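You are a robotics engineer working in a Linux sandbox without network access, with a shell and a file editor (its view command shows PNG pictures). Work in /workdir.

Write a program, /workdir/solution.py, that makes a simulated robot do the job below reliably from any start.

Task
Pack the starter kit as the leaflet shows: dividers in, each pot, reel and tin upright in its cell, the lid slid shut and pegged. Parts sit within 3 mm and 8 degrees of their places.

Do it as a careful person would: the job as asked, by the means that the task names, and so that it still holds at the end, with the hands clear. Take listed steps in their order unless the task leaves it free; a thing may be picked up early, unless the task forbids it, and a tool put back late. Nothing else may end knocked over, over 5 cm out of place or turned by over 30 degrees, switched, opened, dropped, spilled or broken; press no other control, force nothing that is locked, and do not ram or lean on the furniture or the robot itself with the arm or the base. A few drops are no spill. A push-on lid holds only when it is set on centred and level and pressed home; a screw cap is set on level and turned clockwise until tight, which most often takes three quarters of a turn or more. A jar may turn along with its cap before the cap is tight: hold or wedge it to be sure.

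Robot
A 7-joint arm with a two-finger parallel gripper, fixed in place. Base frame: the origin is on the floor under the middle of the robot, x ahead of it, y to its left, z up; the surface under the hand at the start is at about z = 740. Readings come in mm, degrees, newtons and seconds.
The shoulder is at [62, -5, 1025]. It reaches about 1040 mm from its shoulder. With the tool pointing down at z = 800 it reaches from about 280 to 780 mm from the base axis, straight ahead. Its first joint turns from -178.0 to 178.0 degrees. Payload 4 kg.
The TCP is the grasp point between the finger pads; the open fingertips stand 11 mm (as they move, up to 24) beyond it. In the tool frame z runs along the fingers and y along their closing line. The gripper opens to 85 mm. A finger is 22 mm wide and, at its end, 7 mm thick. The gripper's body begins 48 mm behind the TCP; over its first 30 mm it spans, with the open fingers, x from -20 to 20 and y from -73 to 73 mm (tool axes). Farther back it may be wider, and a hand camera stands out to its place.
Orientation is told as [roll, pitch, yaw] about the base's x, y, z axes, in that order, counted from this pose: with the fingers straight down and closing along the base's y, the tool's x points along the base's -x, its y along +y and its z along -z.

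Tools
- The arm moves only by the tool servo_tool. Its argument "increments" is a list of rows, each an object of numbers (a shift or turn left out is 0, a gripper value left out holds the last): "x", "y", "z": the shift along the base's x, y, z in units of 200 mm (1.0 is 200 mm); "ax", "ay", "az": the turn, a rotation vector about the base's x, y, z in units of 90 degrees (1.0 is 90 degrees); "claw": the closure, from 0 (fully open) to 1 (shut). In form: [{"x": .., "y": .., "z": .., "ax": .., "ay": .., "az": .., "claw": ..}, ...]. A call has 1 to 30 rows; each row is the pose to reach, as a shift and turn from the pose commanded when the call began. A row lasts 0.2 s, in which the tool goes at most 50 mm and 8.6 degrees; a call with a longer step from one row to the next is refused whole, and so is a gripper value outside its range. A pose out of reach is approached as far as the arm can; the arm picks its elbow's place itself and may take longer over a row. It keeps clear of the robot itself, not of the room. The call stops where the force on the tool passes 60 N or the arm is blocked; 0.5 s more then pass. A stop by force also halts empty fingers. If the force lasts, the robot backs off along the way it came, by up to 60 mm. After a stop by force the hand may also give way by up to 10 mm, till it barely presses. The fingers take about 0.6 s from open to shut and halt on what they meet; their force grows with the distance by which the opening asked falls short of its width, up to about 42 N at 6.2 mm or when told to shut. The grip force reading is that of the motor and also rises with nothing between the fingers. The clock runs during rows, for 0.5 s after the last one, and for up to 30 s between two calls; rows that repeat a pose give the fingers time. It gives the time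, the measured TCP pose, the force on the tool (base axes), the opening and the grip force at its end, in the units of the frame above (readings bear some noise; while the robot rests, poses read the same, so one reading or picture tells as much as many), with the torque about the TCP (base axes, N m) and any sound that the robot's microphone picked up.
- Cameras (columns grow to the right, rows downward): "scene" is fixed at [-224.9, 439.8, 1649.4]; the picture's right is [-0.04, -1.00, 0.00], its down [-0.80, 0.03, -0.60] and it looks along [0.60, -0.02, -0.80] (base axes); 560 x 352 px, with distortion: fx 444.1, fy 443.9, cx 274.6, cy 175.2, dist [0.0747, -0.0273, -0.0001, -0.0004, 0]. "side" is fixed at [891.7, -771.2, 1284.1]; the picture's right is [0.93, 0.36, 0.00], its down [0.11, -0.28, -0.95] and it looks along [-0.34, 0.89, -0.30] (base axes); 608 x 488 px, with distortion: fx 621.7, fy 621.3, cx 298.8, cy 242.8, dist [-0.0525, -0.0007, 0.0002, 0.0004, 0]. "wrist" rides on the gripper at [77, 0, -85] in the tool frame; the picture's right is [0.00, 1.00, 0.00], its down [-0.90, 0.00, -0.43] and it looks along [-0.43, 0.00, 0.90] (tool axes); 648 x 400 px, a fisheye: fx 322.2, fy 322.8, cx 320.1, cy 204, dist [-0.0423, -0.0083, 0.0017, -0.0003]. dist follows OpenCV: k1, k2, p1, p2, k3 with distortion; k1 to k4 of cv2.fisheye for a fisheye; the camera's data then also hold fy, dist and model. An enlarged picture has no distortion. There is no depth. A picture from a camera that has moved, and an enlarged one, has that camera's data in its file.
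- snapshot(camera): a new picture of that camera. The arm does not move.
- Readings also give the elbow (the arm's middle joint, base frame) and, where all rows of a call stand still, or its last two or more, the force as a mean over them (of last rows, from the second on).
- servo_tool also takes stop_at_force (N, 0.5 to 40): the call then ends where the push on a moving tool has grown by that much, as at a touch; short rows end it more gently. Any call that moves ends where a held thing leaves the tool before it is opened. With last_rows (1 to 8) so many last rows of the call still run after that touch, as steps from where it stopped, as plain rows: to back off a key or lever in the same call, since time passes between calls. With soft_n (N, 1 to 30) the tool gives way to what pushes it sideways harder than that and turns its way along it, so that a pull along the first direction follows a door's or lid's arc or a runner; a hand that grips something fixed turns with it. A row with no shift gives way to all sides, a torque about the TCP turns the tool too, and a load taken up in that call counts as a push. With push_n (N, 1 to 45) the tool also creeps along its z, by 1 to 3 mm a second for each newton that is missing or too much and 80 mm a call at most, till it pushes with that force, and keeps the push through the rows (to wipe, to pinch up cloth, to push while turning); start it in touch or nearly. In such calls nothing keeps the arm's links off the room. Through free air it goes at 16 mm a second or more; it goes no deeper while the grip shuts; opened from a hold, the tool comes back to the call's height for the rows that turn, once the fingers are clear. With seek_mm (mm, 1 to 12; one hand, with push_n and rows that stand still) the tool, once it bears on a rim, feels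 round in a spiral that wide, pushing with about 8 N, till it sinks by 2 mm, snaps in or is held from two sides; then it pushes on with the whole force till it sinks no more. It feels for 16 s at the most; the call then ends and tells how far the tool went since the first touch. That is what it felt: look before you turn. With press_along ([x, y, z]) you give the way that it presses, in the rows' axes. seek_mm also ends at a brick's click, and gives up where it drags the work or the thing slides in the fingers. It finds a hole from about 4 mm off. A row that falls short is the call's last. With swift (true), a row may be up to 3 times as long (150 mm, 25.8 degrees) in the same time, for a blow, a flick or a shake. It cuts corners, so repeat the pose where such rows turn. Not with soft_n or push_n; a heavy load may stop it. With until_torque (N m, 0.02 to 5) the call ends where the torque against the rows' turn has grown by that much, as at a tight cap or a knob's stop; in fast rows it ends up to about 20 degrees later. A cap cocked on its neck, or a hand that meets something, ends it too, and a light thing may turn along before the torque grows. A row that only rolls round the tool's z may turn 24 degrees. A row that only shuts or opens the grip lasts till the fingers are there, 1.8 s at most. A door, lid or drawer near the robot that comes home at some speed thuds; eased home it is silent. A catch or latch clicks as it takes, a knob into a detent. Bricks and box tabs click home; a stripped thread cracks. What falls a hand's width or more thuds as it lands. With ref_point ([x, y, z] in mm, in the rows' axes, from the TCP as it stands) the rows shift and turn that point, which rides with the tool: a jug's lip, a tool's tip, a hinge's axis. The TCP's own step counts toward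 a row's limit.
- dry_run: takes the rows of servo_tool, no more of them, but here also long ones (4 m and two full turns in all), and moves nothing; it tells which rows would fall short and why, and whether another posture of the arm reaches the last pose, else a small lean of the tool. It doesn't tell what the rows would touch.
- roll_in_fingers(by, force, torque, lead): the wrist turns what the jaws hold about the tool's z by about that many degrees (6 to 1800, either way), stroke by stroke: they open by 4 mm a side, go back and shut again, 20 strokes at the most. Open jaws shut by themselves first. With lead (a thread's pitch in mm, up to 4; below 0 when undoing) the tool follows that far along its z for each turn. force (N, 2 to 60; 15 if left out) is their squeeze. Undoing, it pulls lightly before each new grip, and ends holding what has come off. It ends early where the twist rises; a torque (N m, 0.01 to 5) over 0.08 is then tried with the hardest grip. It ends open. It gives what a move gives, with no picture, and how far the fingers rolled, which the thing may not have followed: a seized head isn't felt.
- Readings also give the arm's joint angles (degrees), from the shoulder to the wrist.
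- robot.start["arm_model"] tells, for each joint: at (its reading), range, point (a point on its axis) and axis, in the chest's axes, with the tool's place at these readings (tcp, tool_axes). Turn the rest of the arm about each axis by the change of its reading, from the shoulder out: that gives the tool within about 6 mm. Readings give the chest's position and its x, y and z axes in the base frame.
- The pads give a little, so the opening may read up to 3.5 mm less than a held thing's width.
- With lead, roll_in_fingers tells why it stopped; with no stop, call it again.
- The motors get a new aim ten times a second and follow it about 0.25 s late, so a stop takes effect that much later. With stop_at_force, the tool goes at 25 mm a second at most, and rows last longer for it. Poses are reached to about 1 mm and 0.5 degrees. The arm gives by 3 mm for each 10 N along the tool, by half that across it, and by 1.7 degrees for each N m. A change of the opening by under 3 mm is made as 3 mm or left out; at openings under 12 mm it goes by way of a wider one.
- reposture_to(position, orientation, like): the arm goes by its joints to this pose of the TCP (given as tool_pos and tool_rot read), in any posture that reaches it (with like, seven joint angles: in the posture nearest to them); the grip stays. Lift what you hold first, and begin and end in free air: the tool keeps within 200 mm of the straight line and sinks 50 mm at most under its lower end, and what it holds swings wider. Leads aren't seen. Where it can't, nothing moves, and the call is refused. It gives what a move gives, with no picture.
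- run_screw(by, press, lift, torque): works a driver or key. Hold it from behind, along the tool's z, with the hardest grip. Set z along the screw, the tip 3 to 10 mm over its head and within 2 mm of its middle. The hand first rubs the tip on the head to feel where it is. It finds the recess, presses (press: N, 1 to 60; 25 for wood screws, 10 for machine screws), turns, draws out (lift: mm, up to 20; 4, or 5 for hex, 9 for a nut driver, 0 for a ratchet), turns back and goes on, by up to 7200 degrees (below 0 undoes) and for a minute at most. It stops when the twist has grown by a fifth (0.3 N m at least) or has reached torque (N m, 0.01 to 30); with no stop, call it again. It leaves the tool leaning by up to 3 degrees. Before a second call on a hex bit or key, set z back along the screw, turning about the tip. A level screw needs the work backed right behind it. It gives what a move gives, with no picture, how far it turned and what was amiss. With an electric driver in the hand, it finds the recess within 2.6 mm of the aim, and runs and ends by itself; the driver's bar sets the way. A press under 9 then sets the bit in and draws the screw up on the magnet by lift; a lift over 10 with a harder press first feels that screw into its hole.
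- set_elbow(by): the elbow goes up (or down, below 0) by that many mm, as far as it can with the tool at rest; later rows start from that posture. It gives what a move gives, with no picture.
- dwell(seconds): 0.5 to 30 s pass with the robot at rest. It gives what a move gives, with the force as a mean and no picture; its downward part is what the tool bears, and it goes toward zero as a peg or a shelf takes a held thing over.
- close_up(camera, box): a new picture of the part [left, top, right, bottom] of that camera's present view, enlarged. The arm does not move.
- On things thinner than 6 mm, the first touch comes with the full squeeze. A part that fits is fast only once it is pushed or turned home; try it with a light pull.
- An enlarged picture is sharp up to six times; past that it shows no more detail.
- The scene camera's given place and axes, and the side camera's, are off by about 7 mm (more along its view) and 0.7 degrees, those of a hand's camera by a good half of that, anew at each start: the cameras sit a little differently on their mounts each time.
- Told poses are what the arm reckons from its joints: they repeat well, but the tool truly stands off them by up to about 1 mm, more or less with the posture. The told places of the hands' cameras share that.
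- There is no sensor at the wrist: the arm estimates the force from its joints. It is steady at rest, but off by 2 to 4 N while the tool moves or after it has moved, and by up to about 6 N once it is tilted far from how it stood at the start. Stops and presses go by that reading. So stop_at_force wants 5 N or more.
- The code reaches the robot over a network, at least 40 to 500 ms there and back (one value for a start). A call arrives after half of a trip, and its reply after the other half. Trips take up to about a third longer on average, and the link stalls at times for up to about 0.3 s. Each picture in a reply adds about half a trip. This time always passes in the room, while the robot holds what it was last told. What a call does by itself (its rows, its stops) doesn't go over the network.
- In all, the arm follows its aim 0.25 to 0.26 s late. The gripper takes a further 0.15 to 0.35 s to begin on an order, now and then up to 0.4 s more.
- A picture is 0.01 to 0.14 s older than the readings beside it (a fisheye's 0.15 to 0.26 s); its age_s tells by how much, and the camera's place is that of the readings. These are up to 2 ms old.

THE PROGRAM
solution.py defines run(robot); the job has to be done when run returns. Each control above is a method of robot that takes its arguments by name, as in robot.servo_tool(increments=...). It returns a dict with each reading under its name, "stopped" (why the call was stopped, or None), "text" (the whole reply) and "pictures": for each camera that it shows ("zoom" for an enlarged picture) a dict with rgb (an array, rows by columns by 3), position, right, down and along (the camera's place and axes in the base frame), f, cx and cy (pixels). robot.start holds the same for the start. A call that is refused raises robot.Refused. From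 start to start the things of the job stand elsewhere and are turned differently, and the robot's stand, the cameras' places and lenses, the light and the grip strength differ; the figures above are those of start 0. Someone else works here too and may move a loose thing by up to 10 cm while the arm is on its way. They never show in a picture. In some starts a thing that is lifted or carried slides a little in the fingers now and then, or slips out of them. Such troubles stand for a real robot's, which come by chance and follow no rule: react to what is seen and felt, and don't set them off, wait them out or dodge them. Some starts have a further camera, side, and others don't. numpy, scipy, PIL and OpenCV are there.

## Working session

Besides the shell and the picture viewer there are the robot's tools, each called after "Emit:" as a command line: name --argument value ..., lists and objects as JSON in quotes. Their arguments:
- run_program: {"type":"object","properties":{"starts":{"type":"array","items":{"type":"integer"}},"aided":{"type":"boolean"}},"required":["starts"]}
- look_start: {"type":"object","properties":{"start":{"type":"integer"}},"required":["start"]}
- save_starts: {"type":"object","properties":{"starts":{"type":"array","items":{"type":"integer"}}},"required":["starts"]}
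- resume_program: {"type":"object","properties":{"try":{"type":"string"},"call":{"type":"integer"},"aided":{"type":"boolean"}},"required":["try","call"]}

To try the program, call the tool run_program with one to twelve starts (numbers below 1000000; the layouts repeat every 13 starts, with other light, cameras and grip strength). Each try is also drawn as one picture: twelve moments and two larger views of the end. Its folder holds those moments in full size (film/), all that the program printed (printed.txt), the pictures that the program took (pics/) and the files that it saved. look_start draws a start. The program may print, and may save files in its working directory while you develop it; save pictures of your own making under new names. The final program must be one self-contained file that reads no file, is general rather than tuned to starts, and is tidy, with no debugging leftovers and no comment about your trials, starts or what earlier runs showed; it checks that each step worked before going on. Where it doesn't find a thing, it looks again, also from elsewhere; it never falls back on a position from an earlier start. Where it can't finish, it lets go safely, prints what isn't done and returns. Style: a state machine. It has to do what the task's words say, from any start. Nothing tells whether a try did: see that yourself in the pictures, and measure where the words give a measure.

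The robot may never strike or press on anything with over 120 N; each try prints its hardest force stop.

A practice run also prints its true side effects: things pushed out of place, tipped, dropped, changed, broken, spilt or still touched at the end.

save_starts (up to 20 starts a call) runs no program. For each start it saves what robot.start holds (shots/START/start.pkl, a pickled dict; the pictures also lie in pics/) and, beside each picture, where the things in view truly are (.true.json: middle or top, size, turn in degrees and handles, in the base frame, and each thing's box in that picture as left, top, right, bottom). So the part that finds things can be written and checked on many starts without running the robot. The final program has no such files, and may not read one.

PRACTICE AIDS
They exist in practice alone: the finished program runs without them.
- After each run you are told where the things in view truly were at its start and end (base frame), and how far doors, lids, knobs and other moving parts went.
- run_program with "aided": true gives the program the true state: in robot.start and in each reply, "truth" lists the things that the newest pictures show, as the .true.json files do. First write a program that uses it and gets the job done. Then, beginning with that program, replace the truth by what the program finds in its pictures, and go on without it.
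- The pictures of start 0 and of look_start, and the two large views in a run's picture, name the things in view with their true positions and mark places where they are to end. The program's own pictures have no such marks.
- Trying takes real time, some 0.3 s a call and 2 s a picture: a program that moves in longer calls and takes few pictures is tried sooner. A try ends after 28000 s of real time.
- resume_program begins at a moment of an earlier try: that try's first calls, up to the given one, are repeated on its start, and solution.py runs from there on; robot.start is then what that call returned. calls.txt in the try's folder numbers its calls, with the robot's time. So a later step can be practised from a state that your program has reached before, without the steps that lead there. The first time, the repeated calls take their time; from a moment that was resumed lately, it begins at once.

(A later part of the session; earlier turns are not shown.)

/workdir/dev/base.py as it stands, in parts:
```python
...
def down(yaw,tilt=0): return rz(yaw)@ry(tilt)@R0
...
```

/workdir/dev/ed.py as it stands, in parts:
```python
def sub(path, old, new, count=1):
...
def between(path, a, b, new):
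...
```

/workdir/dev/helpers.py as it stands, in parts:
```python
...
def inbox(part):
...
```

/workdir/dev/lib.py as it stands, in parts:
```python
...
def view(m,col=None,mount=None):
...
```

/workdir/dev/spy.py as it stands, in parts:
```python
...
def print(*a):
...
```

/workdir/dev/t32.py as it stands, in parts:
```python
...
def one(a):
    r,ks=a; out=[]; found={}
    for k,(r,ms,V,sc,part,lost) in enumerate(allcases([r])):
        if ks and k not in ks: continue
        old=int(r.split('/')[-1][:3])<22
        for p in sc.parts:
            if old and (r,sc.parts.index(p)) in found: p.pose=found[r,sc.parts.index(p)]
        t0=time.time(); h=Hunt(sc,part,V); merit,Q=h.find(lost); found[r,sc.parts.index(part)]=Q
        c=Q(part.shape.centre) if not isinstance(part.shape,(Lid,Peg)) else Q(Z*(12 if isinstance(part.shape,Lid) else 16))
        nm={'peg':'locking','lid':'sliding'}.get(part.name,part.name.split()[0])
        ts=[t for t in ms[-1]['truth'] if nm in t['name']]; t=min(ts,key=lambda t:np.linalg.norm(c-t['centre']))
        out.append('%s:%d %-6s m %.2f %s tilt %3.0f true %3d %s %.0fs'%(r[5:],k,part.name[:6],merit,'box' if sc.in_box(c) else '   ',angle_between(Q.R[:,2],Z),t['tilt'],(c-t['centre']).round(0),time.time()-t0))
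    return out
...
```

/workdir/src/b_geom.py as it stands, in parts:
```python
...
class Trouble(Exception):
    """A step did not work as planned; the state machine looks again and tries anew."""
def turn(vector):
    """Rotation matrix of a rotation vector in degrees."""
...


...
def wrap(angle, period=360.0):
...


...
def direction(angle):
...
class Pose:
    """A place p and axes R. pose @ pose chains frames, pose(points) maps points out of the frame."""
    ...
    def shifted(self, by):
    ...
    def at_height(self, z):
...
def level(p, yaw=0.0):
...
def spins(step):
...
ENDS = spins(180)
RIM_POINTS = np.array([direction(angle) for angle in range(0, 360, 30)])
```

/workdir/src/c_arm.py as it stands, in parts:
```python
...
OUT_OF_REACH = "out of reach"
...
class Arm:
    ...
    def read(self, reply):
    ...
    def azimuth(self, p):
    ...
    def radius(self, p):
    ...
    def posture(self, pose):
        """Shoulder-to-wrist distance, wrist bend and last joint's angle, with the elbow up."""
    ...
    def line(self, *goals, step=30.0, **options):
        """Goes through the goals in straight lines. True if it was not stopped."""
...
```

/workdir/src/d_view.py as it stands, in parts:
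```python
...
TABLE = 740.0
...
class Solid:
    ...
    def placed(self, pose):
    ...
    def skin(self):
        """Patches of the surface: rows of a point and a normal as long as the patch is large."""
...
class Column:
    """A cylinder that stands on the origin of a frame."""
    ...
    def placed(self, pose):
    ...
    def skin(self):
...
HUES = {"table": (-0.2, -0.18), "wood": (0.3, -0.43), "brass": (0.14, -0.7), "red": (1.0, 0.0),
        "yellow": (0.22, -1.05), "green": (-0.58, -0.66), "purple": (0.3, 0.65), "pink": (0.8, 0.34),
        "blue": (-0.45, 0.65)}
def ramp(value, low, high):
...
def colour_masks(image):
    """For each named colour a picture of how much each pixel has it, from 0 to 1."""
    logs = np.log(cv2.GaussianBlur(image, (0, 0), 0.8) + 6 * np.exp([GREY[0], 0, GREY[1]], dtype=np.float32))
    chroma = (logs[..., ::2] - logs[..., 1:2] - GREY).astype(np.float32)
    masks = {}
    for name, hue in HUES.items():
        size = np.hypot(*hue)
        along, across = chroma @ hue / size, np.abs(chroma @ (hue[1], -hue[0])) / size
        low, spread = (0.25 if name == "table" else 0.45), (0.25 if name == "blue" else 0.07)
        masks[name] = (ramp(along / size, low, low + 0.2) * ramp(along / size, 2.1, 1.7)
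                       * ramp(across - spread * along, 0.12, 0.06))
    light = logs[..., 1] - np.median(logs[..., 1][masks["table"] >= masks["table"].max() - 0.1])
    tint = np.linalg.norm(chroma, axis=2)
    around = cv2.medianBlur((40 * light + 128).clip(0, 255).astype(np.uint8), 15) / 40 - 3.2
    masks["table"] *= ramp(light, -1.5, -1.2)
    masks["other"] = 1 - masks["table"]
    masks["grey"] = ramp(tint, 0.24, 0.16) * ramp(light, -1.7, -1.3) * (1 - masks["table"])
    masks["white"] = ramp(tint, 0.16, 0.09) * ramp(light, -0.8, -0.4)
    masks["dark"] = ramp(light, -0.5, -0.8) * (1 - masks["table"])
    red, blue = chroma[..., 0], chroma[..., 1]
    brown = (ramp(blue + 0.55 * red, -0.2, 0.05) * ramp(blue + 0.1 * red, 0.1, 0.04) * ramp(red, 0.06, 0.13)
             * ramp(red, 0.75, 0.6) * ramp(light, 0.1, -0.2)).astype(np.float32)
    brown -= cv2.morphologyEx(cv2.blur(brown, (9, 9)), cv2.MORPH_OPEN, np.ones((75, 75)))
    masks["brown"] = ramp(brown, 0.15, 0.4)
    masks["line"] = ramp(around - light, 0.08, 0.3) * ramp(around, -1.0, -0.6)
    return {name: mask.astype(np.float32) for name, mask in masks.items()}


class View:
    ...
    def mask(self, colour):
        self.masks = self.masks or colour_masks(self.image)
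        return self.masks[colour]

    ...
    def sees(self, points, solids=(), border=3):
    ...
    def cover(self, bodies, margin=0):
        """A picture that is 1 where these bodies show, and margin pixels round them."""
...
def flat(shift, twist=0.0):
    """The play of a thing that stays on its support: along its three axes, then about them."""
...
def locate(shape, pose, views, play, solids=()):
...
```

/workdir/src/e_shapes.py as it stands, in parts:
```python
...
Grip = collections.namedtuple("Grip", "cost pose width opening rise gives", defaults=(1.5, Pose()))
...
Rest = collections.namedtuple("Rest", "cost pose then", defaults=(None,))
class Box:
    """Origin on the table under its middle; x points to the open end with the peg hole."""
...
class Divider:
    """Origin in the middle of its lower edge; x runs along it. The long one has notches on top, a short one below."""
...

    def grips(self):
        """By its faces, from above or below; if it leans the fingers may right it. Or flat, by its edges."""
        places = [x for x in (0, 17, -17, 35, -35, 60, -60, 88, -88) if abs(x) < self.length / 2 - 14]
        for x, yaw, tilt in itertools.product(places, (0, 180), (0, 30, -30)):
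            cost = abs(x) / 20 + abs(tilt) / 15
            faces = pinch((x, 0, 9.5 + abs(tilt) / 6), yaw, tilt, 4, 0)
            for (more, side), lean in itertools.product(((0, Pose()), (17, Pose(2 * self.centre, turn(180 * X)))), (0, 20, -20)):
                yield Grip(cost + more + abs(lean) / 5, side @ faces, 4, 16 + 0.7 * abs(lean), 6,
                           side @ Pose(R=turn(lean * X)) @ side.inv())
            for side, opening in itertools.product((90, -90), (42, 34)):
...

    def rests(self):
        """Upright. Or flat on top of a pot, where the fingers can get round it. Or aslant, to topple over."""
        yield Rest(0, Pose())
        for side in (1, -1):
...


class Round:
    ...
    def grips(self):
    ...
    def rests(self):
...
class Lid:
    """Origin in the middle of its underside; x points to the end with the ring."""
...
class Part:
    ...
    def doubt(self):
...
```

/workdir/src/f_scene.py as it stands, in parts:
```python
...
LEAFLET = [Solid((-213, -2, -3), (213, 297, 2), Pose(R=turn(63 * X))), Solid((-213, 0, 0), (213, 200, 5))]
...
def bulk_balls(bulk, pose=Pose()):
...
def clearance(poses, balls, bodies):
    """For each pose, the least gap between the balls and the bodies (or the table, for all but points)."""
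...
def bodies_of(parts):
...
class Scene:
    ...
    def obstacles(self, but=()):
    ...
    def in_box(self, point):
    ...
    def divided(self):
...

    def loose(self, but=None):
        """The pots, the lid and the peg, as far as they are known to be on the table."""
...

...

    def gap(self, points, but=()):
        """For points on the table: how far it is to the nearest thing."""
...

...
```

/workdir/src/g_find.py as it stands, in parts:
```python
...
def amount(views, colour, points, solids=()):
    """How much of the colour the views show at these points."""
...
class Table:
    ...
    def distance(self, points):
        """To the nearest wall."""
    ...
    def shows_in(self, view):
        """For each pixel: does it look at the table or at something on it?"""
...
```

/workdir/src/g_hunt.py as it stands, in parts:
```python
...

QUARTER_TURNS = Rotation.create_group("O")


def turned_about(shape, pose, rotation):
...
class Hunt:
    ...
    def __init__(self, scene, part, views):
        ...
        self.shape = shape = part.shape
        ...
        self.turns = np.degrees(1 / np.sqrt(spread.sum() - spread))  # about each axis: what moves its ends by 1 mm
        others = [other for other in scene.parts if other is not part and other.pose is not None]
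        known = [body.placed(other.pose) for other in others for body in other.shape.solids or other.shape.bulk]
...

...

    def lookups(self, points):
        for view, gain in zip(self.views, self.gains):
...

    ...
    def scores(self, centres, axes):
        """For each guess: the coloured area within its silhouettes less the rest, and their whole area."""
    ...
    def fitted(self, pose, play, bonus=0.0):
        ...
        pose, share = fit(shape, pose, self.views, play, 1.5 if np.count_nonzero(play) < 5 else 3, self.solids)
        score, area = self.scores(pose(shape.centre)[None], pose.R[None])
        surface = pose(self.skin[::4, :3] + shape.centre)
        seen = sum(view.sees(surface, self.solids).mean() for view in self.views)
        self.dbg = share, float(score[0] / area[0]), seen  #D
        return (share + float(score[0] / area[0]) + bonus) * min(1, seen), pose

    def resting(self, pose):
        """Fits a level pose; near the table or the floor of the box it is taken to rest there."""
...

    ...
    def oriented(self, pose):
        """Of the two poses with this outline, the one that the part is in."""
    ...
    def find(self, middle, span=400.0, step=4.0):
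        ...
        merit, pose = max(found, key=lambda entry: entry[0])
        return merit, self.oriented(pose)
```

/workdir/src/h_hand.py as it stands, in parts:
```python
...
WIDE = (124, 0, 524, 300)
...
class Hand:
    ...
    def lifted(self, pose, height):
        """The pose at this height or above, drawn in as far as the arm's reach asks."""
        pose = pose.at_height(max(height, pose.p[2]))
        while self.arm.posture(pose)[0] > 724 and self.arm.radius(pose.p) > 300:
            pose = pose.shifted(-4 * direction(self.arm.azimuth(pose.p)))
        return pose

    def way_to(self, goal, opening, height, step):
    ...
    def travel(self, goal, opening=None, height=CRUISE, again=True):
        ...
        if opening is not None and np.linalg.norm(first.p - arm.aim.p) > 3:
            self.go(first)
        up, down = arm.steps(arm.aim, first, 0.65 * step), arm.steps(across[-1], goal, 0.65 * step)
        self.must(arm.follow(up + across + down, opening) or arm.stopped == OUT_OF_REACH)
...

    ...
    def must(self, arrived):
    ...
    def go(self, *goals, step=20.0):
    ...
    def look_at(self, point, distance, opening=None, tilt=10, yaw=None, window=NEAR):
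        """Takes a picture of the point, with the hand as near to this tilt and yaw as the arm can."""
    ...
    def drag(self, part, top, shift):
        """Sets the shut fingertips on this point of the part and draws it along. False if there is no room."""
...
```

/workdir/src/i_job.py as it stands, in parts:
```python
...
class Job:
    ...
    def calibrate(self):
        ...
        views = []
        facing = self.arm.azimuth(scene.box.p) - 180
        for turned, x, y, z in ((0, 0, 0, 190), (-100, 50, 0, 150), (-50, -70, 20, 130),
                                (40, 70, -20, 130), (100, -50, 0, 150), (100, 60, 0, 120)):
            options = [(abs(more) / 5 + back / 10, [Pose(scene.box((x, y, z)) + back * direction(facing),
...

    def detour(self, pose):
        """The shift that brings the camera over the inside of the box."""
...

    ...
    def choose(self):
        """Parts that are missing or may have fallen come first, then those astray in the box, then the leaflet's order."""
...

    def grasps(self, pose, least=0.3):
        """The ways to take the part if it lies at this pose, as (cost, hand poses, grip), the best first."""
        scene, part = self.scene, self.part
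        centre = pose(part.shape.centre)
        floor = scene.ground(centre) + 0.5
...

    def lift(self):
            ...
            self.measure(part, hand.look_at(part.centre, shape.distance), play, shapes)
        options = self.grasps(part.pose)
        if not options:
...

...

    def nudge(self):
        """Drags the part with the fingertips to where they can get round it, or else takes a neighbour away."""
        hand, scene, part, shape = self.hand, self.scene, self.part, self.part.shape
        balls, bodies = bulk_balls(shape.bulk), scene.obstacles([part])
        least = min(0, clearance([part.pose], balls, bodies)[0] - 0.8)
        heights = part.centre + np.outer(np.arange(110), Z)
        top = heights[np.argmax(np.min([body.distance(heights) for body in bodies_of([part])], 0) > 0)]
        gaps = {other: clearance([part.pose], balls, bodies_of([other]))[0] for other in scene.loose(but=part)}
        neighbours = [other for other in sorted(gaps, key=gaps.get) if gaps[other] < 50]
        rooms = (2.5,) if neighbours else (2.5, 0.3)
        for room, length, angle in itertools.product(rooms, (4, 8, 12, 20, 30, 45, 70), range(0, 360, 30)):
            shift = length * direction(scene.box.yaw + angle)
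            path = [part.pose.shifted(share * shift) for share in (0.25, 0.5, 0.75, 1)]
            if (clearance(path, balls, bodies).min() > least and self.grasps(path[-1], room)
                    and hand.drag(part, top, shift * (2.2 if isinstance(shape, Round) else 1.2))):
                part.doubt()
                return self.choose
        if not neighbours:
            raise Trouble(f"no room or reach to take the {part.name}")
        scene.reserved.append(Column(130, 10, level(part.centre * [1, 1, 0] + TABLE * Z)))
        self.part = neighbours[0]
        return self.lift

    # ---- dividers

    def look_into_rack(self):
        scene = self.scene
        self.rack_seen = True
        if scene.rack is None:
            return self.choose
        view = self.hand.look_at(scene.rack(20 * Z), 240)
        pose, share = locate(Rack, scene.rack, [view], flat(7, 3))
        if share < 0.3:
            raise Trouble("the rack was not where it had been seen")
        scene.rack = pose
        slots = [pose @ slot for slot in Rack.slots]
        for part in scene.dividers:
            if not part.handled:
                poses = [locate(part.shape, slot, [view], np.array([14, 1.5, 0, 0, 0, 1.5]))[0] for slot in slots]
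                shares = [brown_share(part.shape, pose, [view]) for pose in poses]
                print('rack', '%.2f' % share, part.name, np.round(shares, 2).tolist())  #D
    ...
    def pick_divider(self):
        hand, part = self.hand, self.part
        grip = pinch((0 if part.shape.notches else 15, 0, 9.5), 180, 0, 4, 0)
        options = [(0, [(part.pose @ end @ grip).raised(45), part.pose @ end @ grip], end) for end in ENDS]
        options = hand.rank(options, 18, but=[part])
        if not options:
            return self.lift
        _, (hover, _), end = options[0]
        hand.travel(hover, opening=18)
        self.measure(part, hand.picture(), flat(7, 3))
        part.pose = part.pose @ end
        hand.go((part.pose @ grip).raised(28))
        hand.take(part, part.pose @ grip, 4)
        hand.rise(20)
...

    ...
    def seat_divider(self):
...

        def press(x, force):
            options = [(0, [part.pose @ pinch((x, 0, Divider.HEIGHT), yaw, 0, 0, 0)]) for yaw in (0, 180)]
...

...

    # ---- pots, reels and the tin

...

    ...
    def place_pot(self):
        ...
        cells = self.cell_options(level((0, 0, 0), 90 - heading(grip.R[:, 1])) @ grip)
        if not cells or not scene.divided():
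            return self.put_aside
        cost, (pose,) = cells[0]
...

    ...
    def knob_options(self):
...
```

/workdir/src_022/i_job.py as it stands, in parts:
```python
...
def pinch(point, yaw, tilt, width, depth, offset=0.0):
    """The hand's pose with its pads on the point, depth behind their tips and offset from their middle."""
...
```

View /workdir/v/m.png

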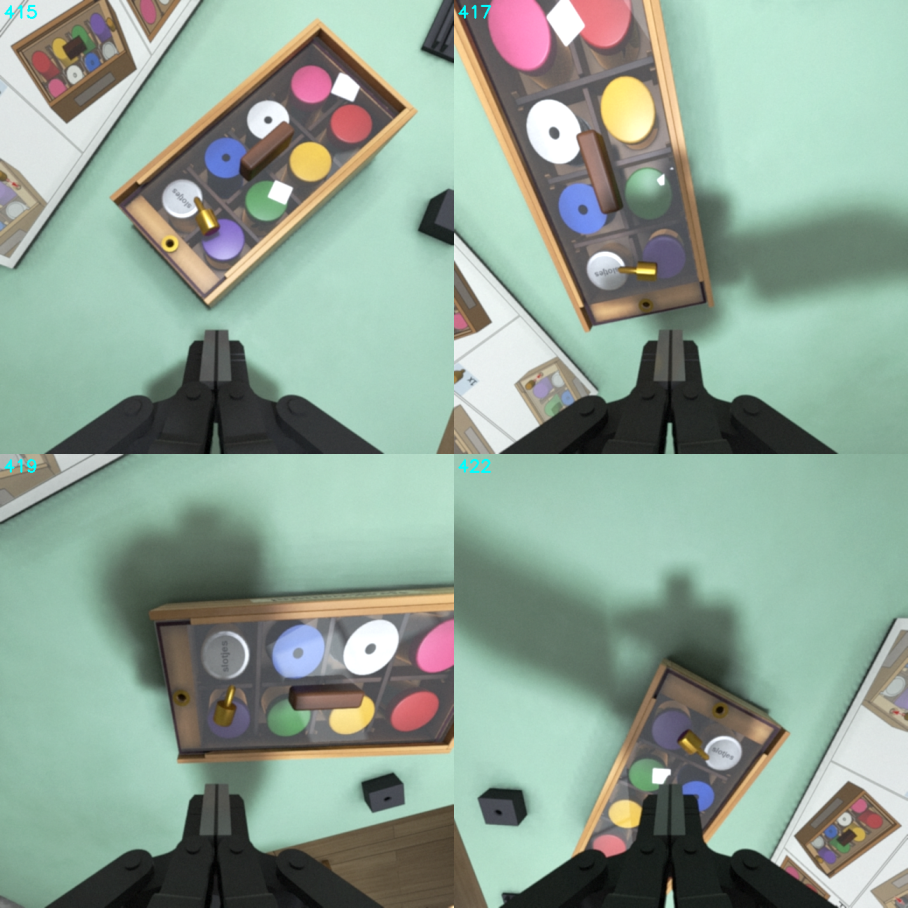

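```bash
cd /workdir && grep -v '  #D$' src/g_find.py | sed -n 1,275p; cat src/a_head.py
```

```text
# ---------------------------------------------------------------- finding things

def amount(views, colour, points, solids=()):
    """How much of the colour the views show at these points."""
    values = [view.mask(colour)[tuple(view.project(points[view.sees(points, solids)]).round().astype(int).T[::-1])]
              for view in views]
    return float(np.concatenate(values + [[0.0]]).mean())


def patch(x, y, weight=1.0, hole=None):
    """A piece of a template: a rectangle (ranges x and y) that adds its mean, without an inner one."""
    def inside(u, v, x, y):
        return (x[0] <= u) & (u <= x[1]) & (y[0] <= v) & (v <= y[1])
    return weight, lambda u, v: inside(u, v, x, y) & ~(inside(u, v, *hole) if hole else np.False_)


def frame(x, y, width, weight=1.0):
    return patch((-x - width, x + width), (-y - width, y + width), weight, ((-x, x), (-y, y)))


def band(inner, outer, weight=1.0):
    return weight, lambda u, v: (inner <= np.hypot(u, v)) & (np.hypot(u, v) <= outer)


class Chart:
    """Views laid on level planes over a grid round a point, for finding things by their colours."""

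    def __init__(self, views, middle, span=1300.0, cell=2.5):
        self.views, self.cell = views, cell
        steps = np.arange(-span / 2, span / 2, cell)
        self.grid = np.stack(np.meshgrid(middle[0] + steps, middle[1] + steps, [TABLE]), -1)[:, :, 0]
        self.clear = [1 - view.cover(view.fingers, 3) for view in views]
        self.inside = np.ones(self.grid.shape[:2], bool)

    def hide(self, bodies):
        """From now on leaves out the pixels that show these bodies."""
        for view, clear in zip(self.views, self.clear):
            clear *= 1 - view.cover(bodies, 3)

    def layers(self, colour, height):
        """Per view: the colour's mask on the plane at this height over the table, and where it is seen."""
        for view, clear in zip(self.views, self.clear):
            pixels = view.project(self.grid + height * Z).clip(-1e4, 1e4).astype(np.float32)
            yield (cv2.remap(picture, pixels, None, cv2.INTER_LINEAR) for picture in (view.mask(colour) * clear, clear))

    def layer(self, colour, height):
        """The views' mean, with a share of the best one, since glare may bleach a colour in the others."""
        masks, seen = np.array([list(pair) for pair in self.layers(colour, height)]).swapaxes(0, 1)
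        return (0.7 * masks.sum(0) / np.maximum(seen.sum(0), 0.5) + 0.3 * masks.max(0)) * self.inside

    def away_from(self, bodies, gap, height=3.0):
        """The cells that lie farther than the gap from all of the bodies."""
        points = self.grid[1::3, 1::3] + height * Z
        gaps = np.min([body.distance(points) for body in bodies] + [np.full(points.shape[:2], 1e3)], 0)
        return cv2.resize(gaps, self.grid.shape[1::-1]) > gap

    def find(self, layer, template, size, yaws=(0,), count=1, apart=30.0):
        """The best matches of a template of this radius, as (score, pose on the table)."""
        steps = np.arange(-int(size / self.cell), int(size / self.cell) + 1) * self.cell
        offsets = np.stack(np.meshgrid(steps, steps, [0.0]), -1)[:, :, 0]
        scores = []
        for yaw in yaws:
            u, v, _ = np.moveaxis(offsets @ turn(yaw * Z), -1, 0)
            kernel = sum(weight * piece(u, v) / piece(u, v).sum() for weight, piece in template)
            scores.append(cv2.filter2D(layer.astype(np.float32), -1, kernel, borderType=cv2.BORDER_CONSTANT))
        best, which, found = np.max(scores, 0), np.argmax(scores, 0), []
        for _ in range(count):
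            index = np.unravel_index(best.argmax(), best.shape)
            found.append((float(best[index]), level(self.grid[index], yaws[which[index]])))
            best[np.linalg.norm(self.grid - self.grid[index], axis=2) < apart] = -9
        return found


class Table:
    """The table top as far as it was seen: its outline, its bare parts and the walls behind it."""

    def __init__(self, chart, shoulder):
        self.corner, self.cell = chart.grid[0, 0], chart.cell
        bare = np.max([next(pair) for pair in chart.layers("table", 0)], 0) > 0.5
        solid = cv2.morphologyEx(bare.astype(np.uint8), cv2.MORPH_OPEN, np.ones((9, 9), np.uint8))
        _, labels, stats, _ = cv2.connectedComponentsWithStats(solid)
        areas = np.r_[0, stats[1:, cv2.CC_STAT_AREA]]
        if areas.max() * self.cell ** 2 < 300 ** 2:
            raise Trouble("the table was not found")
        hull = cv2.convexHull(cv2.findNonZero((areas[labels] > areas.max() / 8).astype(np.uint8)))
        self.inside = cv2.fillConvexPoly(np.zeros_like(solid), hull, 1) > 0
        self.bare = cv2.morphologyEx(bare.astype(np.uint8), cv2.MORPH_CLOSE, np.ones((4, 4), np.uint8)) > 0
        corners = chart.grid[tuple(cv2.approxPolyDP(hull, 3, True)[:, 0, ::-1].T)]
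        normals = unit(np.cross(Z, np.roll(corners, -1, 0) - corners))
        normals *= np.sign(((corners.mean(0) - corners) * normals).sum(1))[:, None]
        self.walls = [(corner, normal) for corner, normal in zip(corners, normals) if (shoulder - corner) @ normal > 250]
        self.margins = None

    def distance(self, points):
        """To the nearest wall."""
        return np.min([(points - corner) @ normal for corner, normal in self.walls]
                      + [np.full(points.shape[:-1], np.inf)], 0)

    def account_for(self, chart, bodies):
        """What is known to stand on the table doesn't count as clutter, nor does what it hides."""
        free = (self.bare | ~chart.away_from(bodies, 35)) & self.inside
        within, beyond = (cv2.distanceTransform(side.astype(np.uint8), cv2.DIST_L2, 5) for side in (free, ~free))
        self.margins = self.cell * (within - beyond)

    def cells(self, points):
        index = np.rint((points - self.corner)[..., :2] / self.cell).astype(int).clip(0, len(self.inside) - 1)
        return index[..., 1], index[..., 0]

    def holds(self, points):
        return self.inside[self.cells(points)].all()

    def margin(self, points):
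        """To the table's edge or the nearest clutter; below 0 beyond them."""
        return self.margins[self.cells(points)]

    def shows_in(self, view):
        """For each pixel: does it look at the table or at something on it?"""
        rays = view.rays(np.stack(np.indices(view.image.shape[:2])[::-1], -1))
        return self.inside[self.cells(view.camera.p + rays * (TABLE - view.camera.p[2]) / rays[..., 2:].clip(max=-0.01))]


def best_fit(shape, poses, views, play, solids=()):
    """Of several guesses the one that fits the views best, as (pose, share)."""
    return max((locate(shape, pose, views, play, solids) for pose in poses), key=lambda found: found[1])


REEL_HOLE = 0.4


def hole_depth(views, top):
    """How much darker the middle of a pot's top is than its rim: a reel has a hole there, the tin print."""
    depths = [0.0]
    for view in views:
        points = top + np.array([[shift + radius * RIM_POINTS for radius in (2.2, 14)]
                                 for shift in np.vstack([0 * Z, 1.5 * RIM_POINTS, 3 * RIM_POINTS])])
        if view.sees(points.reshape(-1, 3)).all():
            light = view.sample(view.project(points.reshape(len(points), -1, 3)))[..., 1].reshape(points.shape[:3])
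            depths.append(1 - light[:, 0].max(1).min() / np.median(light[:, 1]))
    return max(depths)


def brown_share(shape, pose, views, solids=()):
    """How well a divider at this pose agrees with the views: its upper face is brown up to its ends, and no farther."""
    up = pose.R[2]
    face = shape.centre + (2 * np.sign(up[1]) * Y if abs(up[1]) > 0.5 else 14 * np.sign(up[2]) * Z)
    along = np.arange(3, shape.length / 2 - 1, 3.0)
    beyond = shape.length / 2 + np.arange(4, 20, 3.0)
    inner, outer = (amount(views, "brown", pose(face + np.outer(np.r_[-x, x], X)), solids) for x in (along, beyond))
    return inner - outer


class Survey:
    """Finds the things on the table in a sweep of wide views, and enters them in the scene."""

    def __init__(self, scene, views, middle, shoulder):
        self.scene, self.views, self.shoulder = scene, views, shoulder
        self.chart = Chart(views, middle)
        scene.table = Table(self.chart, shoulder)
        self.chart.inside = scene.table.inside
        self.facing = heading(middle - shoulder)
        self.find_leaflet()
        self.find_box()

    def find_leaflet(self):
        template = [patch((-205, 205), (5, 60)), patch((-230, 230), (-30, -5), -1),
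                    patch((-250, -225), (0, 15), -0.2), patch((225, 250), (0, 15), -0.2)]
        (score, pose), = self.chart.find(self.chart.layer("other", 0), template, 260,
                                         self.facing - np.arange(30, 151, 2.5))
        if score > 0.6:
            self.scene.leaflet = pose
        if self.scene.leaflet is not None:
            self.chart.hide([body.placed(self.scene.leaflet) for body in LEAFLET])

    def find_box(self):
        template = [frame(110, 50, 10), frame(132, 72, 15, -0.7)]
        found = self.chart.find(self.chart.layer("wood", 60), template, 175, range(0, 180, 4), 2, 150)
        guesses = [pose @ end for _, pose in found for end in ENDS]
        if self.scene.box is not None:
            guesses = [pose for pose in guesses if abs(wrap(pose.yaw - self.scene.box.yaw)) < 90] + [self.scene.box]
        pose, share = best_fit(Box, guesses, self.views, flat(10, 4))
        if share < 0.3:
            raise Trouble("the box was not found")
        self.scene.move_box(pose)

    def find_parts(self):
        """Each thing that is found is hidden from the searches that follow."""
        scene, chart = self.scene, self.chart
        before = {part: part.pose for part in scene.parts[len(scene.dividers):] if not part.packed and part.pose}
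        for part in before:
            part.lost_at, part.pose = part.centre, None
        chart.hide(bodies_of(scene.pots))
        self.find_pots()
        chart.hide([Box.OUTSIDE.placed(scene.box)])
        self.find_rack()
        self.find_lid()
        self.find_peg_block()
        self.find_peg()
        for part, pose in before.items():
            if part.pose is None or abs(pose.R[2, 2]) < 0.99:
                part.pose, part.in_doubt = pose, True
        scene.table.account_for(chart, [Box.OUTSIDE.placed(scene.box), *scene.things()])

    def find_pots(self):
        scene, views = self.scene, self.views
        for colour in ("purple", "green", "yellow", "red", "blue", "pink", "white"):
            wanted = [part for part in scene.pots if part.shape.colour == colour and not part.packed]
            if not wanted:
                continue
            layer = self.chart.layer(colour, 41) * (scene.table.distance(self.chart.grid) > 60)
            shape, found = wanted[-1].shape, []
            for score, pose in self.chart.find(layer, [band(0, 17), band(24, 30, -0.8)], 32, count=len(wanted) + 2):
                if score > 0.15:
                    pose, _ = locate(shape.tops[0], pose.at_height(scene.ground(pose.p)), views, flat(7))
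                    found.append((score + 2 * fit(shape, pose, views, flat(0), solids=scene.walls())[1], pose))
            found = [pose for _, pose in sorted(found, key=lambda entry: -entry[0])[:len(wanted)]]
            if len(wanted) > 1:
                depths = [hole_depth(views, pose.p + 40 * Z) for pose in found] + [REEL_HOLE] * (2 - len(found))
                wanted.sort(key=lambda part: part.shape.is_reel == (depths[0] < depths[1]))
            for part, pose in zip(wanted, found):
                part.pose = pose
            self.chart.hide(bodies_of(wanted))

    def find_rack(self):
        found = self.chart.find(self.chart.layer("dark", 8), [patch((-38, 38), (-68, 68)), frame(46, 76, 10, -0.8)],
                                105, range(0, 180, 4), 2, 120)
        pose, share = best_fit(Rack, [pose for _, pose in found], self.views, flat(6, 4))
        if share > 0.3:
            self.scene.rack = pose
            self.chart.hide([Rack.FILLED.placed(pose)])

    def find_lid(self):
        part, chart = self.scene.lid, self.chart
        if part.packed:
            return
        template = [frame(112, 50.5, 5), patch((-22, 22), (-5, 5), 0.25), frame(100, 38, 8, -0.6), frame(122, 60, 8, -0.6)]
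        found = chart.find(np.maximum(chart.layer("line", 4), chart.layer("dark", 12) * 0.5),
                           template, 150, range(0, 180, 3), 3, 60)
        fits = [locate(part.shape, pose @ end, self.views, flat(7, 3)) for _, pose in found for end in ENDS]
        scores = [share + 0.5 * amount(self.views, "brass", pose(Lid.RING + 5.5 * RIM_POINTS)) for pose, share in fits]
        pose, share = fits[np.argmax(scores)]
        part.pose = pose if share > 0.35 else None
        chart.hide(bodies_of([part]))

    def find_peg_block(self):
        template = [patch((-18, 18), (-18, 18)), frame(27, 27, 8, -1.2)]
        (score, pose), = self.chart.find(self.chart.layer("dark", 20), template, 52, range(0, 90, 6))
        if score > 0.5:
            self.scene.peg_block = pose
            self.chart.hide([PEG_BLOCK.placed(pose)])

    def find_peg(self):
        part, chart = self.scene.peg, self.chart
        if part.packed:
            return
        lone = chart.find(chart.layer("other", 9), [band(0, 6), band(17, 28, -1.5)], 30, count=6)
        found = sorted(((score + amount(self.views, "brass", pose(9 * Z + 5 * RIM_POINTS))
                         - np.linalg.norm(pose.p - self.scene.box.p) / 800, pose) for score, pose in lone),
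                       key=lambda entry: -entry[0])
        part.pose = found[0][1] @ Pose(Peg.height * Z, turn(180 * X)) if found[0][0] > 0.3 else None
"""Packs the starter kit: dividers, pots, reels and tin, sliding lid and locking peg.

The job runs as a state machine (class Job). Everything is found with the hand camera,
by fitting edge models of the parts to its pictures. Lengths are in mm, angles in degrees.
"""
import collections
import itertools

import cv2
import numpy as np
from scipy.ndimage import gaussian_filter1d, maximum_filter
from scipy.spatial.transform import Rotation
```

```bash
cd /workdir && cat > /tmp/e.py <<'EOF'
exec(open('/workdir/dev/ed.py').read())
# hunt
sub('g_hunt.py','''QUARTER_TURNS = Rotation.create_group("O")
''','''QUARTER_TURNS = Rotation.create_group("O")
LOOK_ALIKES = {"red": ("red", "pink"), "pink": ("red", "pink"), "brass": ("yellow",), "brown": (*HUES, "white", "brown")}
''')
between('g_hunt.py','''        others = [other for other in scene.parts''','''    def lookups(''','''        others = [(other.shape.colour, body.placed(other.pose)) for other in scene.parts
                  if other is not part and other.pose is not None for body in other.shape.solids or other.shape.bulk]
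        self.solids = scene.walls() + [body for _, body in others]
        alike = [body for colour, body in others if colour in LOOK_ALIKES.get(shape.colour, [shape.colour])]
        if scene.leaflet is not None:
            alike += [body.placed(scene.leaflet) for body in LEAFLET]
        if part is scene.peg and scene.lid.pose is not None:
            alike.append(Column(7.5, 1, scene.lid.pose @ Pose(Lid.RING)))
        self.gains = [self.gain(view, part, alike) for view in views]

    def gain(self, view, part, alike):
        """A picture of how much each pixel speaks for the part being there, or against it."""
        scene, colour = self.scene, self.shape.colour
        box, walls = view.cover([Box.OUTSIDE.placed(scene.box)], 5), view.cover(scene.walls())
        things = view.cover(scene.things([part]), 5)
        gain, likely = view.mask(colour.replace("white", "grey")), 0.45 * view.mask("other")
        if colour == "white":
            gain = gain * (1 - things * view.mask("dark"))
        if colour == "brown":
            likely, grey = 0.8 * view.mask("dark"), view.image.mean(2)
            floor = view.cover([Box.OUTSIDE.placed(scene.box)]) > walls
            if floor.any():
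                gain = gain * (1 - floor * ramp(grey / np.percentile(grey[floor], 75), 0.65, 0.9))
        gain = np.maximum.reduce([gain, likely * (1 - box) * (1 - things), 0.3 * view.cover(self.solids, 1)]) - 0.4
        gain = np.where(view.cover(alike, 2), gain.clip(-0.1, 0), gain)
        gain *= (1 - view.cover(view.fingers, 3)) * scene.table.shows_in(view)
        return cv2.GaussianBlur(np.pad(gain[2:-2, 2:-2], 2), (0, 0), 1.5)

''')
sub('g_hunt.py','''        self.dbg = share, float(score[0] / area[0]), seen  #D
''','''        pose.dbg = share, float(score[0] / area[0]), seen  #D
''')
sub('g_hunt.py','''        return merit, self.oriented(pose)''','''        self.dbg = pose.dbg  #D
        return merit, self.oriented(pose)''')
# masks take less memory
sub('d_view.py','''    return {name: mask.astype(np.float32) for name, mask in masks.items()}''','''    return {name: np.rint(255 * mask).astype(np.uint8) for name, mask in masks.items()}''')
sub('d_view.py','''    """For each named colour a picture of how much each pixel has it, from 0 to 1."""''','''    """For each named colour a picture of how much each pixel has it, from 0 to 255."""''')
sub('d_view.py','''        self.masks = self.masks or colour_masks(self.image)
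        return self.masks[colour]''','''        """How much each pixel has the colour, from 0 to 1."""
        self.masks = self.masks or colour_masks(self.image)
        return self.masks[colour] / np.float32(255)''')
EOF
python /tmp/e.py
sed -i 's/"".join(l if not l.endswith("  #D\\n") else "\\n" for l in open(_f))/"".join(l if not l.endswith("  #D\\n") or "dbg" in l else "\\n" for l in open(_f))/' dev/lib.py; head -3 dev/lib.py | cut -c1-220
sed -i "s/(c-t\['centre'\]).round(0),time.time()-t0))/(c-t['centre']).round(0),time.time()-t0)+' sh %.2f col %.2f seen %.1f'%h.dbg)/" dev/t32.py
time python dev/t32.py 034_start310:0,1,2,3,4,5,6,7,8,9,10,11,12,13 034_start311:1,2,3,4,5,6,7 034_start313:1,2,3,4,5,6 034_start309:3,4,5,6,7,8
```

```text
import glob as _g
from scipy.optimize import least_squares
for _f in sorted(_g.glob("/workdir/src/[a-g]_*.py")): exec(compile("".join(l if not l.endswith("  #D\n") or "dbg" in l else "\n" for l in open(_f)),_f,"exec"))
034_start310:0 clasp  m 0.96     tilt  90 true  90 [-1.  1.  0.] 9s sh 0.57 col 0.26 seen 3.8
034_start310:1 clasp  m 0.90     tilt   0 true   0 [-1.  1.  1.] 10s sh 0.48 col 0.30 seen 4.0
034_start310:2 clasp  m 0.52 box tilt  90 true   0 [ 262. -199.    8.] 8s sh 0.48 col -0.08 seen 2.0
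034_start310:3 clasp  m 0.86     tilt   0 true   0 [-0. -1.  1.] 11s sh 0.44 col 0.29 seen 4.0
034_start310:4 clasp  m 0.48 box tilt  90 true   0 [ 266. -205.    8.] 2s sh 0.43 col -0.07 seen 1.9
034_start310:5 clasp  m 0.71 box tilt  90 true   0 [171. -82.   8.] 9s sh 0.67 col -0.08 seen 1.2
034_start310:6 clasp  m 0.75 box tilt  90 true   0 [ 260. -204.    8.] 6s sh 0.72 col -0.09 seen 1.8
034_start310:7 clasp  m 0.72 box tilt  90 true   0 [171. -83.   8.] 11s sh 0.68 col -0.08 seen 1.2
034_start310:8 clasp  m 0.53 box tilt   0 true   0 [ 220. -167.    9.] 3s sh 0.65 col -0.06 seen 0.8
034_start310:9 clasp  m 0.56 box tilt  90 true   0 [ 260. -204.    8.] 7s sh 0.51 col -0.08 seen 1.0
034_start310:10 clasp  m 0.61 box tilt   0 true   0 [ 261. -212.    9.] 3s sh 0.55 col -0.06 seen 1.2
034_start310:11 clasp  m 0.60 box tilt  90 true   0 [ 262. -202.    8.] 3s sh 0.55 col -0.07 seen 1.5
034_start310:12 clasp  m 0.70 box tilt  90 true   0 [171. -82.   8.] 10s sh 0.67 col -0.08 seen 1.0
034_start310:13 clasp  m 0.79 box tilt  90 true   0 [ 260. -204.    8.] 7s sh 0.77 col -0.09 seen 1.8
034_start311:1 clasp  m 0.78     tilt   0 true   0 [1. 0. 1.] 11s sh 0.37 col 0.29 seen 4.0
034_start311:2 clasp  m 0.63 box tilt  90 true   0 [222. -82.   8.] 7s sh 0.58 col -0.07 seen 1.2
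034_start311:3 clasp  m 0.53 box tilt  94 true   0 [119. -24.   4.] 10s sh 0.57 col -0.04 seen 1.3
034_start311:4 clasp  m 0.59 box tilt  91 true   0 [132. -35.   3.] 11s sh 0.63 col -0.04 seen 1.0
034_start311:5 clasp  m 0.71 box tilt  90 true   0 [220. -70.   8.] 3s sh 0.67 col -0.08 seen 1.1
034_start311:6 clasp  m 0.70 box tilt   0 true   0 [181. -50.   9.] 3s sh 0.66 col -0.07 seen 1.2
034_start311:7 clasp  m 0.58 box tilt  90 true   0 [132. -35.   4.] 11s sh 0.62 col -0.05 seen 1.2
034_start313:1 clasp  m 0.88 box tilt  90 true  90 [ 1. -0.  0.] 8s sh 0.63 col 0.13 seen 3.9
034_start313:2 clasp  m 0.64 box tilt   0 true  90 [ 25. -44.   1.] 3s sh 0.61 col -0.08 seen 1.8
034_start313:3 clasp  m 0.91 box tilt  90 true  90 [ 1. -0.  0.] 10s sh 0.68 col 0.11 seen 1.0
034_start313:4 clasp  m 0.77 box tilt  90 true  90 [ 59. -75.   0.] 8s sh 0.79 col -0.07 seen 0.9
034_start313:5 clasp  m 0.59 box tilt  90 true  90 [ 58. -77.   0.] 3s sh 0.63 col -0.07 seen 0.9
034_start313:6 clasp  m 0.92 box tilt  90 true  90 [ 1. -0.  0.] 10s sh 0.68 col 0.12 seen 1.1
034_start309:3 peg    m 0.87 box tilt  90 true  91 [-0. -0.  0.] 21s sh 0.43 col 0.32 seen 4.0
034_start309:4 peg    m 0.60     tilt  90 true  91 [ -42. -104.  -32.] 19s sh 0.15 col 0.39 seen 3.0
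034_start309:5 peg    m 0.95 box tilt  90 true  91 [0. 0. 0.] 16s sh 0.53 col 0.30 seen 4.0
034_start309:6 peg    m 0.96 box tilt  90 true  91 [1. 0. 0.] 16s sh 0.53 col 0.32 seen 4.0
034_start309:7 peg    m 0.58     tilt  90 true  91 [-77.  -8. -36.] 17s sh 0.22 col 0.30 seen 2.0
034_start309:8 peg    m 0.97 box tilt  90 true  91 [1. 0. 0.] 15s sh 0.53 col 0.33 seen 4.0
real	3m54.815s
user	7m9.314s
sys	0m4.759s
```

```bash
cd /workdir && cat > /tmp/e.py <<'EOF'
exec(open('/workdir/dev/ed.py').read())
between('g_hunt.py','''        score, area = self.scores(pose(shape.centre)[None], pose.R[None])''','''    def resting(''','''        colour = np.divide(*self.scores(pose(shape.centre)[None], pose.R[None]))[0]
        surface = pose(self.skin[::4, :3] + shape.centre)
        seen = sum(view.sees(surface, self.solids).mean() for view in self.views)
        pose.dbg = share, colour, seen  #D
        return (share * ramp(colour, -0.15, 0.02) + colour + bonus) * min(1, seen), pose

''')
# no chord grips
between('e_shapes.py','''    def grips(self):
        """Lying in a cell, it offers''','''    def rests(self):
        yield Rest(0, Pose())
        yield from super()''','''    def grips(self):
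        """Lying in a cell, it offers only its ends."""
        yield from super().grips()
        for spin, tilt in itertools.product(spins(15), (90, -90)):
            ends = pinch(self.height / 2 * Z, 0, 90, self.height, 0) @ level((0, 0, 0), tilt)
            yield Grip(6, ends, self.height, self.height + 7, 12, spin)

''')
# grasps for any part
sub('i_job.py','''    def grasps(self, pose, least=0.3):
        """The ways to take the part if it lies at this pose, as (cost, hand poses, grip), the best first."""
        scene, part = self.scene, self.part
''','''    def grasps(self, part, pose, least=0.3):
        """The ways to take the part if it lies at this pose, as (cost, hand poses, grip), the best first."""
        scene = self.scene
''')
sub('i_job.py','options = self.grasps(part.pose)','options = self.grasps(part, part.pose)')
between('i_job.py','    def nudge(self):','    # ---- dividers','''    def nudge(self):
        """Drags the part with the fingertips to where they can get round it."""
        hand, scene, part, shape = self.hand, self.scene, self.part, self.part.shape
        balls, bodies = bulk_balls(shape.bulk), scene.obstacles([part])
        least = min(0, clearance([part.pose], balls, bodies)[0] - 0.8)
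        heights = part.centre + np.outer(np.arange(110), Z)
        top = heights[np.argmax(np.min([body.distance(heights) for body in bodies_of([part])], 0) > 0)]
        room = 2 if self.neighbour() else 0.3
        for length, angle in itertools.product((4, 8, 12, 20, 30, 45, 70), range(0, 360, 30)):
            shift = length * direction(scene.box.yaw + angle)
            path = [part.pose.shifted(share * shift) for share in (0.25, 0.5, 0.75, 1)]
            if clearance(path, balls, bodies).min() > least and self.grasps(part, path[-1], room):
                rolls = isinstance(shape, Round) and abs(part.pose.R[2, 2]) < 0.3
                across = shift - part.pose.R[:, 2] * (part.pose.R[:, 2] @ shift)
                if hand.drag(part, top, 1.2 * shift + rolls * across * [1, 1, 0]):
                    part.doubt()
                    return self.choose
        return self.clear_way

    def neighbour(self):
        """The nearest other part that may be in the way and can be taken. Short dividers hold the long one down."""
        scene, part = self.scene, self.part
        held_down = scene.dividers[:any(divider.packed for divider in scene.dividers[1:])]
        gaps = {other: clearance([part.pose], bulk_balls(part.shape.bulk), bodies_of([other]))[0]
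                for other in scene.parts if other.pose and not other.in_doubt and other not in (part, *held_down)}
        for other in sorted(gaps, key=gaps.get):
            if other in scene.pots or not (other.packed and scene.lid.packed) and self.grasps(other, other.pose, 1.5):
                return other if gaps[other] < 50 and not scene.lid.packed else None

    def clear_way(self):
        """Puts a neighbour of the part aside, even one that was packed."""
        other = self.neighbour()
        if other is None:
            raise Trouble(f"no room or reach to take the {self.part.name}")
        print('clear', other.name, other.packed)  #D
        self.scene.reserved.append(Column(120, 10, Pose(self.part.centre).at_height(TABLE)))
        self.part, other.packed = other, False
        return self.pick_pot if other in self.scene.pots and other.pose.R[2, 2] > 0.99 else self.lift

''')
between('i_job.py','''        for other in sorted(gaps, key=gaps.get):
            if other in scene.pots or not''','''    def clear_way''','''        for other in sorted(gaps, key=gaps.get):
            if gaps[other] > 50 or scene.lid.packed:
                return None
            if other in scene.pots or self.grasps(other, other.pose, 1.5):
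                return other

''')
sub('i_job.py','''        if not cells or not scene.divided():
            return self.put_aside''','''        if not cells or not scene.divided() or scene.astray(but=part):
            return self.put_aside''')
between('f_scene.py','''    def loose(self, but=None):''','''    def gap(self''','''    def astray(self, but):
        """Is there another part in the box that has not been packed?"""
        return any(part.pose and not part.packed and self.in_box(part.centre) for part in self.parts if part is not but)

    def loose_pots(self):
        return [pot for pot in self.pots if pot.pose is not None and not self.in_box(pot.centre)]

''')
# pressing a divider between pots
between('i_job.py','''        def press(x, force):''','''    # ---- pots, reels and the tin''','''        def press(places, force):
            options = [(3 * index, [part.pose @ pinch((x, 0, Divider.HEIGHT), yaw, 0, 0, 0)])
                       for index, x in enumerate(places) for yaw in (0, 180)]
            (pose,), = hand.choose("press the divider home", options, 0, but=self.scene.dividers)
            return hand.press(pose, force, 30)

        for force in (14, 20, 28, None):
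            height = press((27, -27), 8)
            if abs(height) < 2.5:
                part.packed, part.in_doubt = True, False
                print('result', inbox(part))  #D
                return self.choose
            if height < 0 or force is None:
                raise Trouble("the divider is not in its slots")
            for side in (-1, 1):
                press((side * (part.shape.length / 2 - 20), 0), force)

''')
# lid: which end has the ring
sub('i_job.py','''        hand, part = self.hand, self.part
        options = self.knob_options()
        if not options:
            return self.lift
''','''        hand, part = self.hand, self.part
        view = hand.look_at(part.centre, 250, 0, 0, part.pose.yaw + 90 if part.pose.R[:, 1] @ part.centre < 0
                            else part.pose.yaw - 90, WIDE)
        pose, _ = locate(part.shape, part.pose, [view], flat(12, 5))
        rings = [ring_share(pose @ end, [view]) for end in ENDS]
        print('rings', rings)  #D
        if rings[1] > rings[0] + 0.15:
            part.pose = pose @ ENDS[1]
        options = self.knob_options()
        if not options:
            return self.lift
''')
sub('i_job.py','''        view = hand.look_at(part.centre, 250, 0, 0, part.pose.yaw + 90 if part.pose.R[:, 1] @ part.centre < 0
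                            else part.pose.yaw - 90, WIDE)
''','''        view = hand.look_at(part.centre, Lid.distance, 30, yaw=self.across(part.pose), window=WIDE)
''')
sub('i_job.py','''        facing = self.arm.azimuth(scene.box.p) - 180
        view = self.hand.look_at(scene.box(45 * Z), 210, yaw=facing + wrap(scene.box.yaw + 90 - facing, 180))
''','''        view = self.hand.look_at(scene.box(45 * Z), 210, yaw=self.across(scene.box))
''')
sub('i_job.py','''    def detour(self, pose):''','''    def across(self, pose):
        """The hand's yaw at which a long thing at this pose lies across the picture, clear of the fingers."""
        facing = self.arm.azimuth(pose.p) - 180
        return facing + wrap(pose.yaw + 90 - facing, 180)

    def detour(self, pose):''')
sub('g_find.py','''class Survey:''','''def ring_share(pose, views):
    """How much brass there is where the ring of a lid at this pose would be."""
    return amount(views, "brass", pose(Lid.RING + 5.5 * RIM_POINTS))


class Survey:''')
sub('g_find.py','''0.5 * amount(self.views, "brass", pose(Lid.RING + 5.5 * RIM_POINTS)) for''','''0.5 * ring_share(pose, self.views) for''')
sub('g_hunt.py','''amount(self.views, "brass", pose(Lid.RING + 5.5 * RIM_POINTS))''','''ring_share(pose, self.views)''')
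# wrist at its stop
sub('h_hand.py','''        """The pose at this height or above, drawn in as far as the arm's reach asks."""
        pose = pose.at_height(max(height, pose.p[2]))
        while self.arm.posture(pose)[0] > 724 and self.arm.radius(pose.p) > 300:
            pose = pose.shifted(-4 * direction(self.arm.azimuth(pose.p)))
        return pose
''','''        """The pose at this height or above, drawn in as far as the reach asks and tilted out as far as the wrist does."""
        pose, outward = pose.at_height(max(height, pose.p[2])), direction(self.arm.azimuth(pose.p))
        while self.arm.posture(pose)[0] > 724 and self.arm.radius(pose.p) > 300:
            pose = pose.shifted(-4 * outward)
        while self.arm.posture(pose)[1] > 115 and pose.R[:, 2] @ outward < 0.3:
            pose = Pose(pose.p, turn(2 * np.cross(outward, Z)) @ pose.R)
        return pose
''')
sub('h_hand.py','''            self.go(first)
''','''            self.must(arm.line(first, step=20) or arm.stopped == OUT_OF_REACH)
''')
EOF
python /tmp/e.py; grep -n "ring_share\|RING" src/*.py | cut -c1-150; ./build.sh drop; grep -n "def cases" -A14 dev/t20.py | head -30; ls runs | grep -c .
```

```text
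src/e_shapes.py:183:    RING = np.array([108.0, 0.0, 4.0])
src/e_shapes.py:190:        rows = outline(self.solids[0], eye, GREENER) + [ring(self.RING, 7, BLUER, 16)]
src/g_find.py:154:def ring_share(pose, views):
src/g_find.py:156:    return amount(views, "brass", pose(Lid.RING + 5.5 * RIM_POINTS))
src/g_find.py:251:        scores = [share + 0.5 * ring_share(pose, self.views) for pose, share in fits]
src/g_hunt.py:58:            alike.append(Column(7.5, 1, scene.lid.pose @ Pose(Lid.RING)))
src/g_hunt.py:193:            return ring_share(pose, self.views)
src/i_job.py:664:        rings = [ring_share(pose @ end, [view]) for end in ENDS]
2567 solution.py
8:def cases(rs):
9-    for r in rs:
10-        M,vw=opened(r); CK=cks(r); D=[m for m in M if m['tag'].startswith('drop')]
11-        for k in range(0,len(D)-3,4):
12-            ms=D[k:k+4]; c=CK[ms[-1]['n']]; sc=c['scene']; part=c['part']
13-            for p in sc.parts: p.shape=next(q.shape for q in kit_parts() if q.name==p.name)
14-            lost=np.array(re.findall(r'dropped \w+ ?\w* \[([^\]]*)\]',open(r+'/log.txt').read())[k//4].split(),float)
15-            yield r,ms,[vw(m) for m in ms],sc,part,lost
16-def crop(v,im,c,size,px=230):
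17-    p=v.project(c); s=int(size*v.focal/np.linalg.norm(v.camera.p-c))
18-    return cv2.resize(cv2.getRectSubPix(im,(2*s,2*s),(float(p[0]),float(p[1]))),(px,px),interpolation=cv2.INTER_AREA)
19-if __name__=='__main__' and sys.argv[0].endswith('t20.py'):
20-    ims=[]; found={}
21-    for r,ms,V,sc,part,lost in cases(sys.argv[1:]):
22-        for p in sc.parts:
132
```

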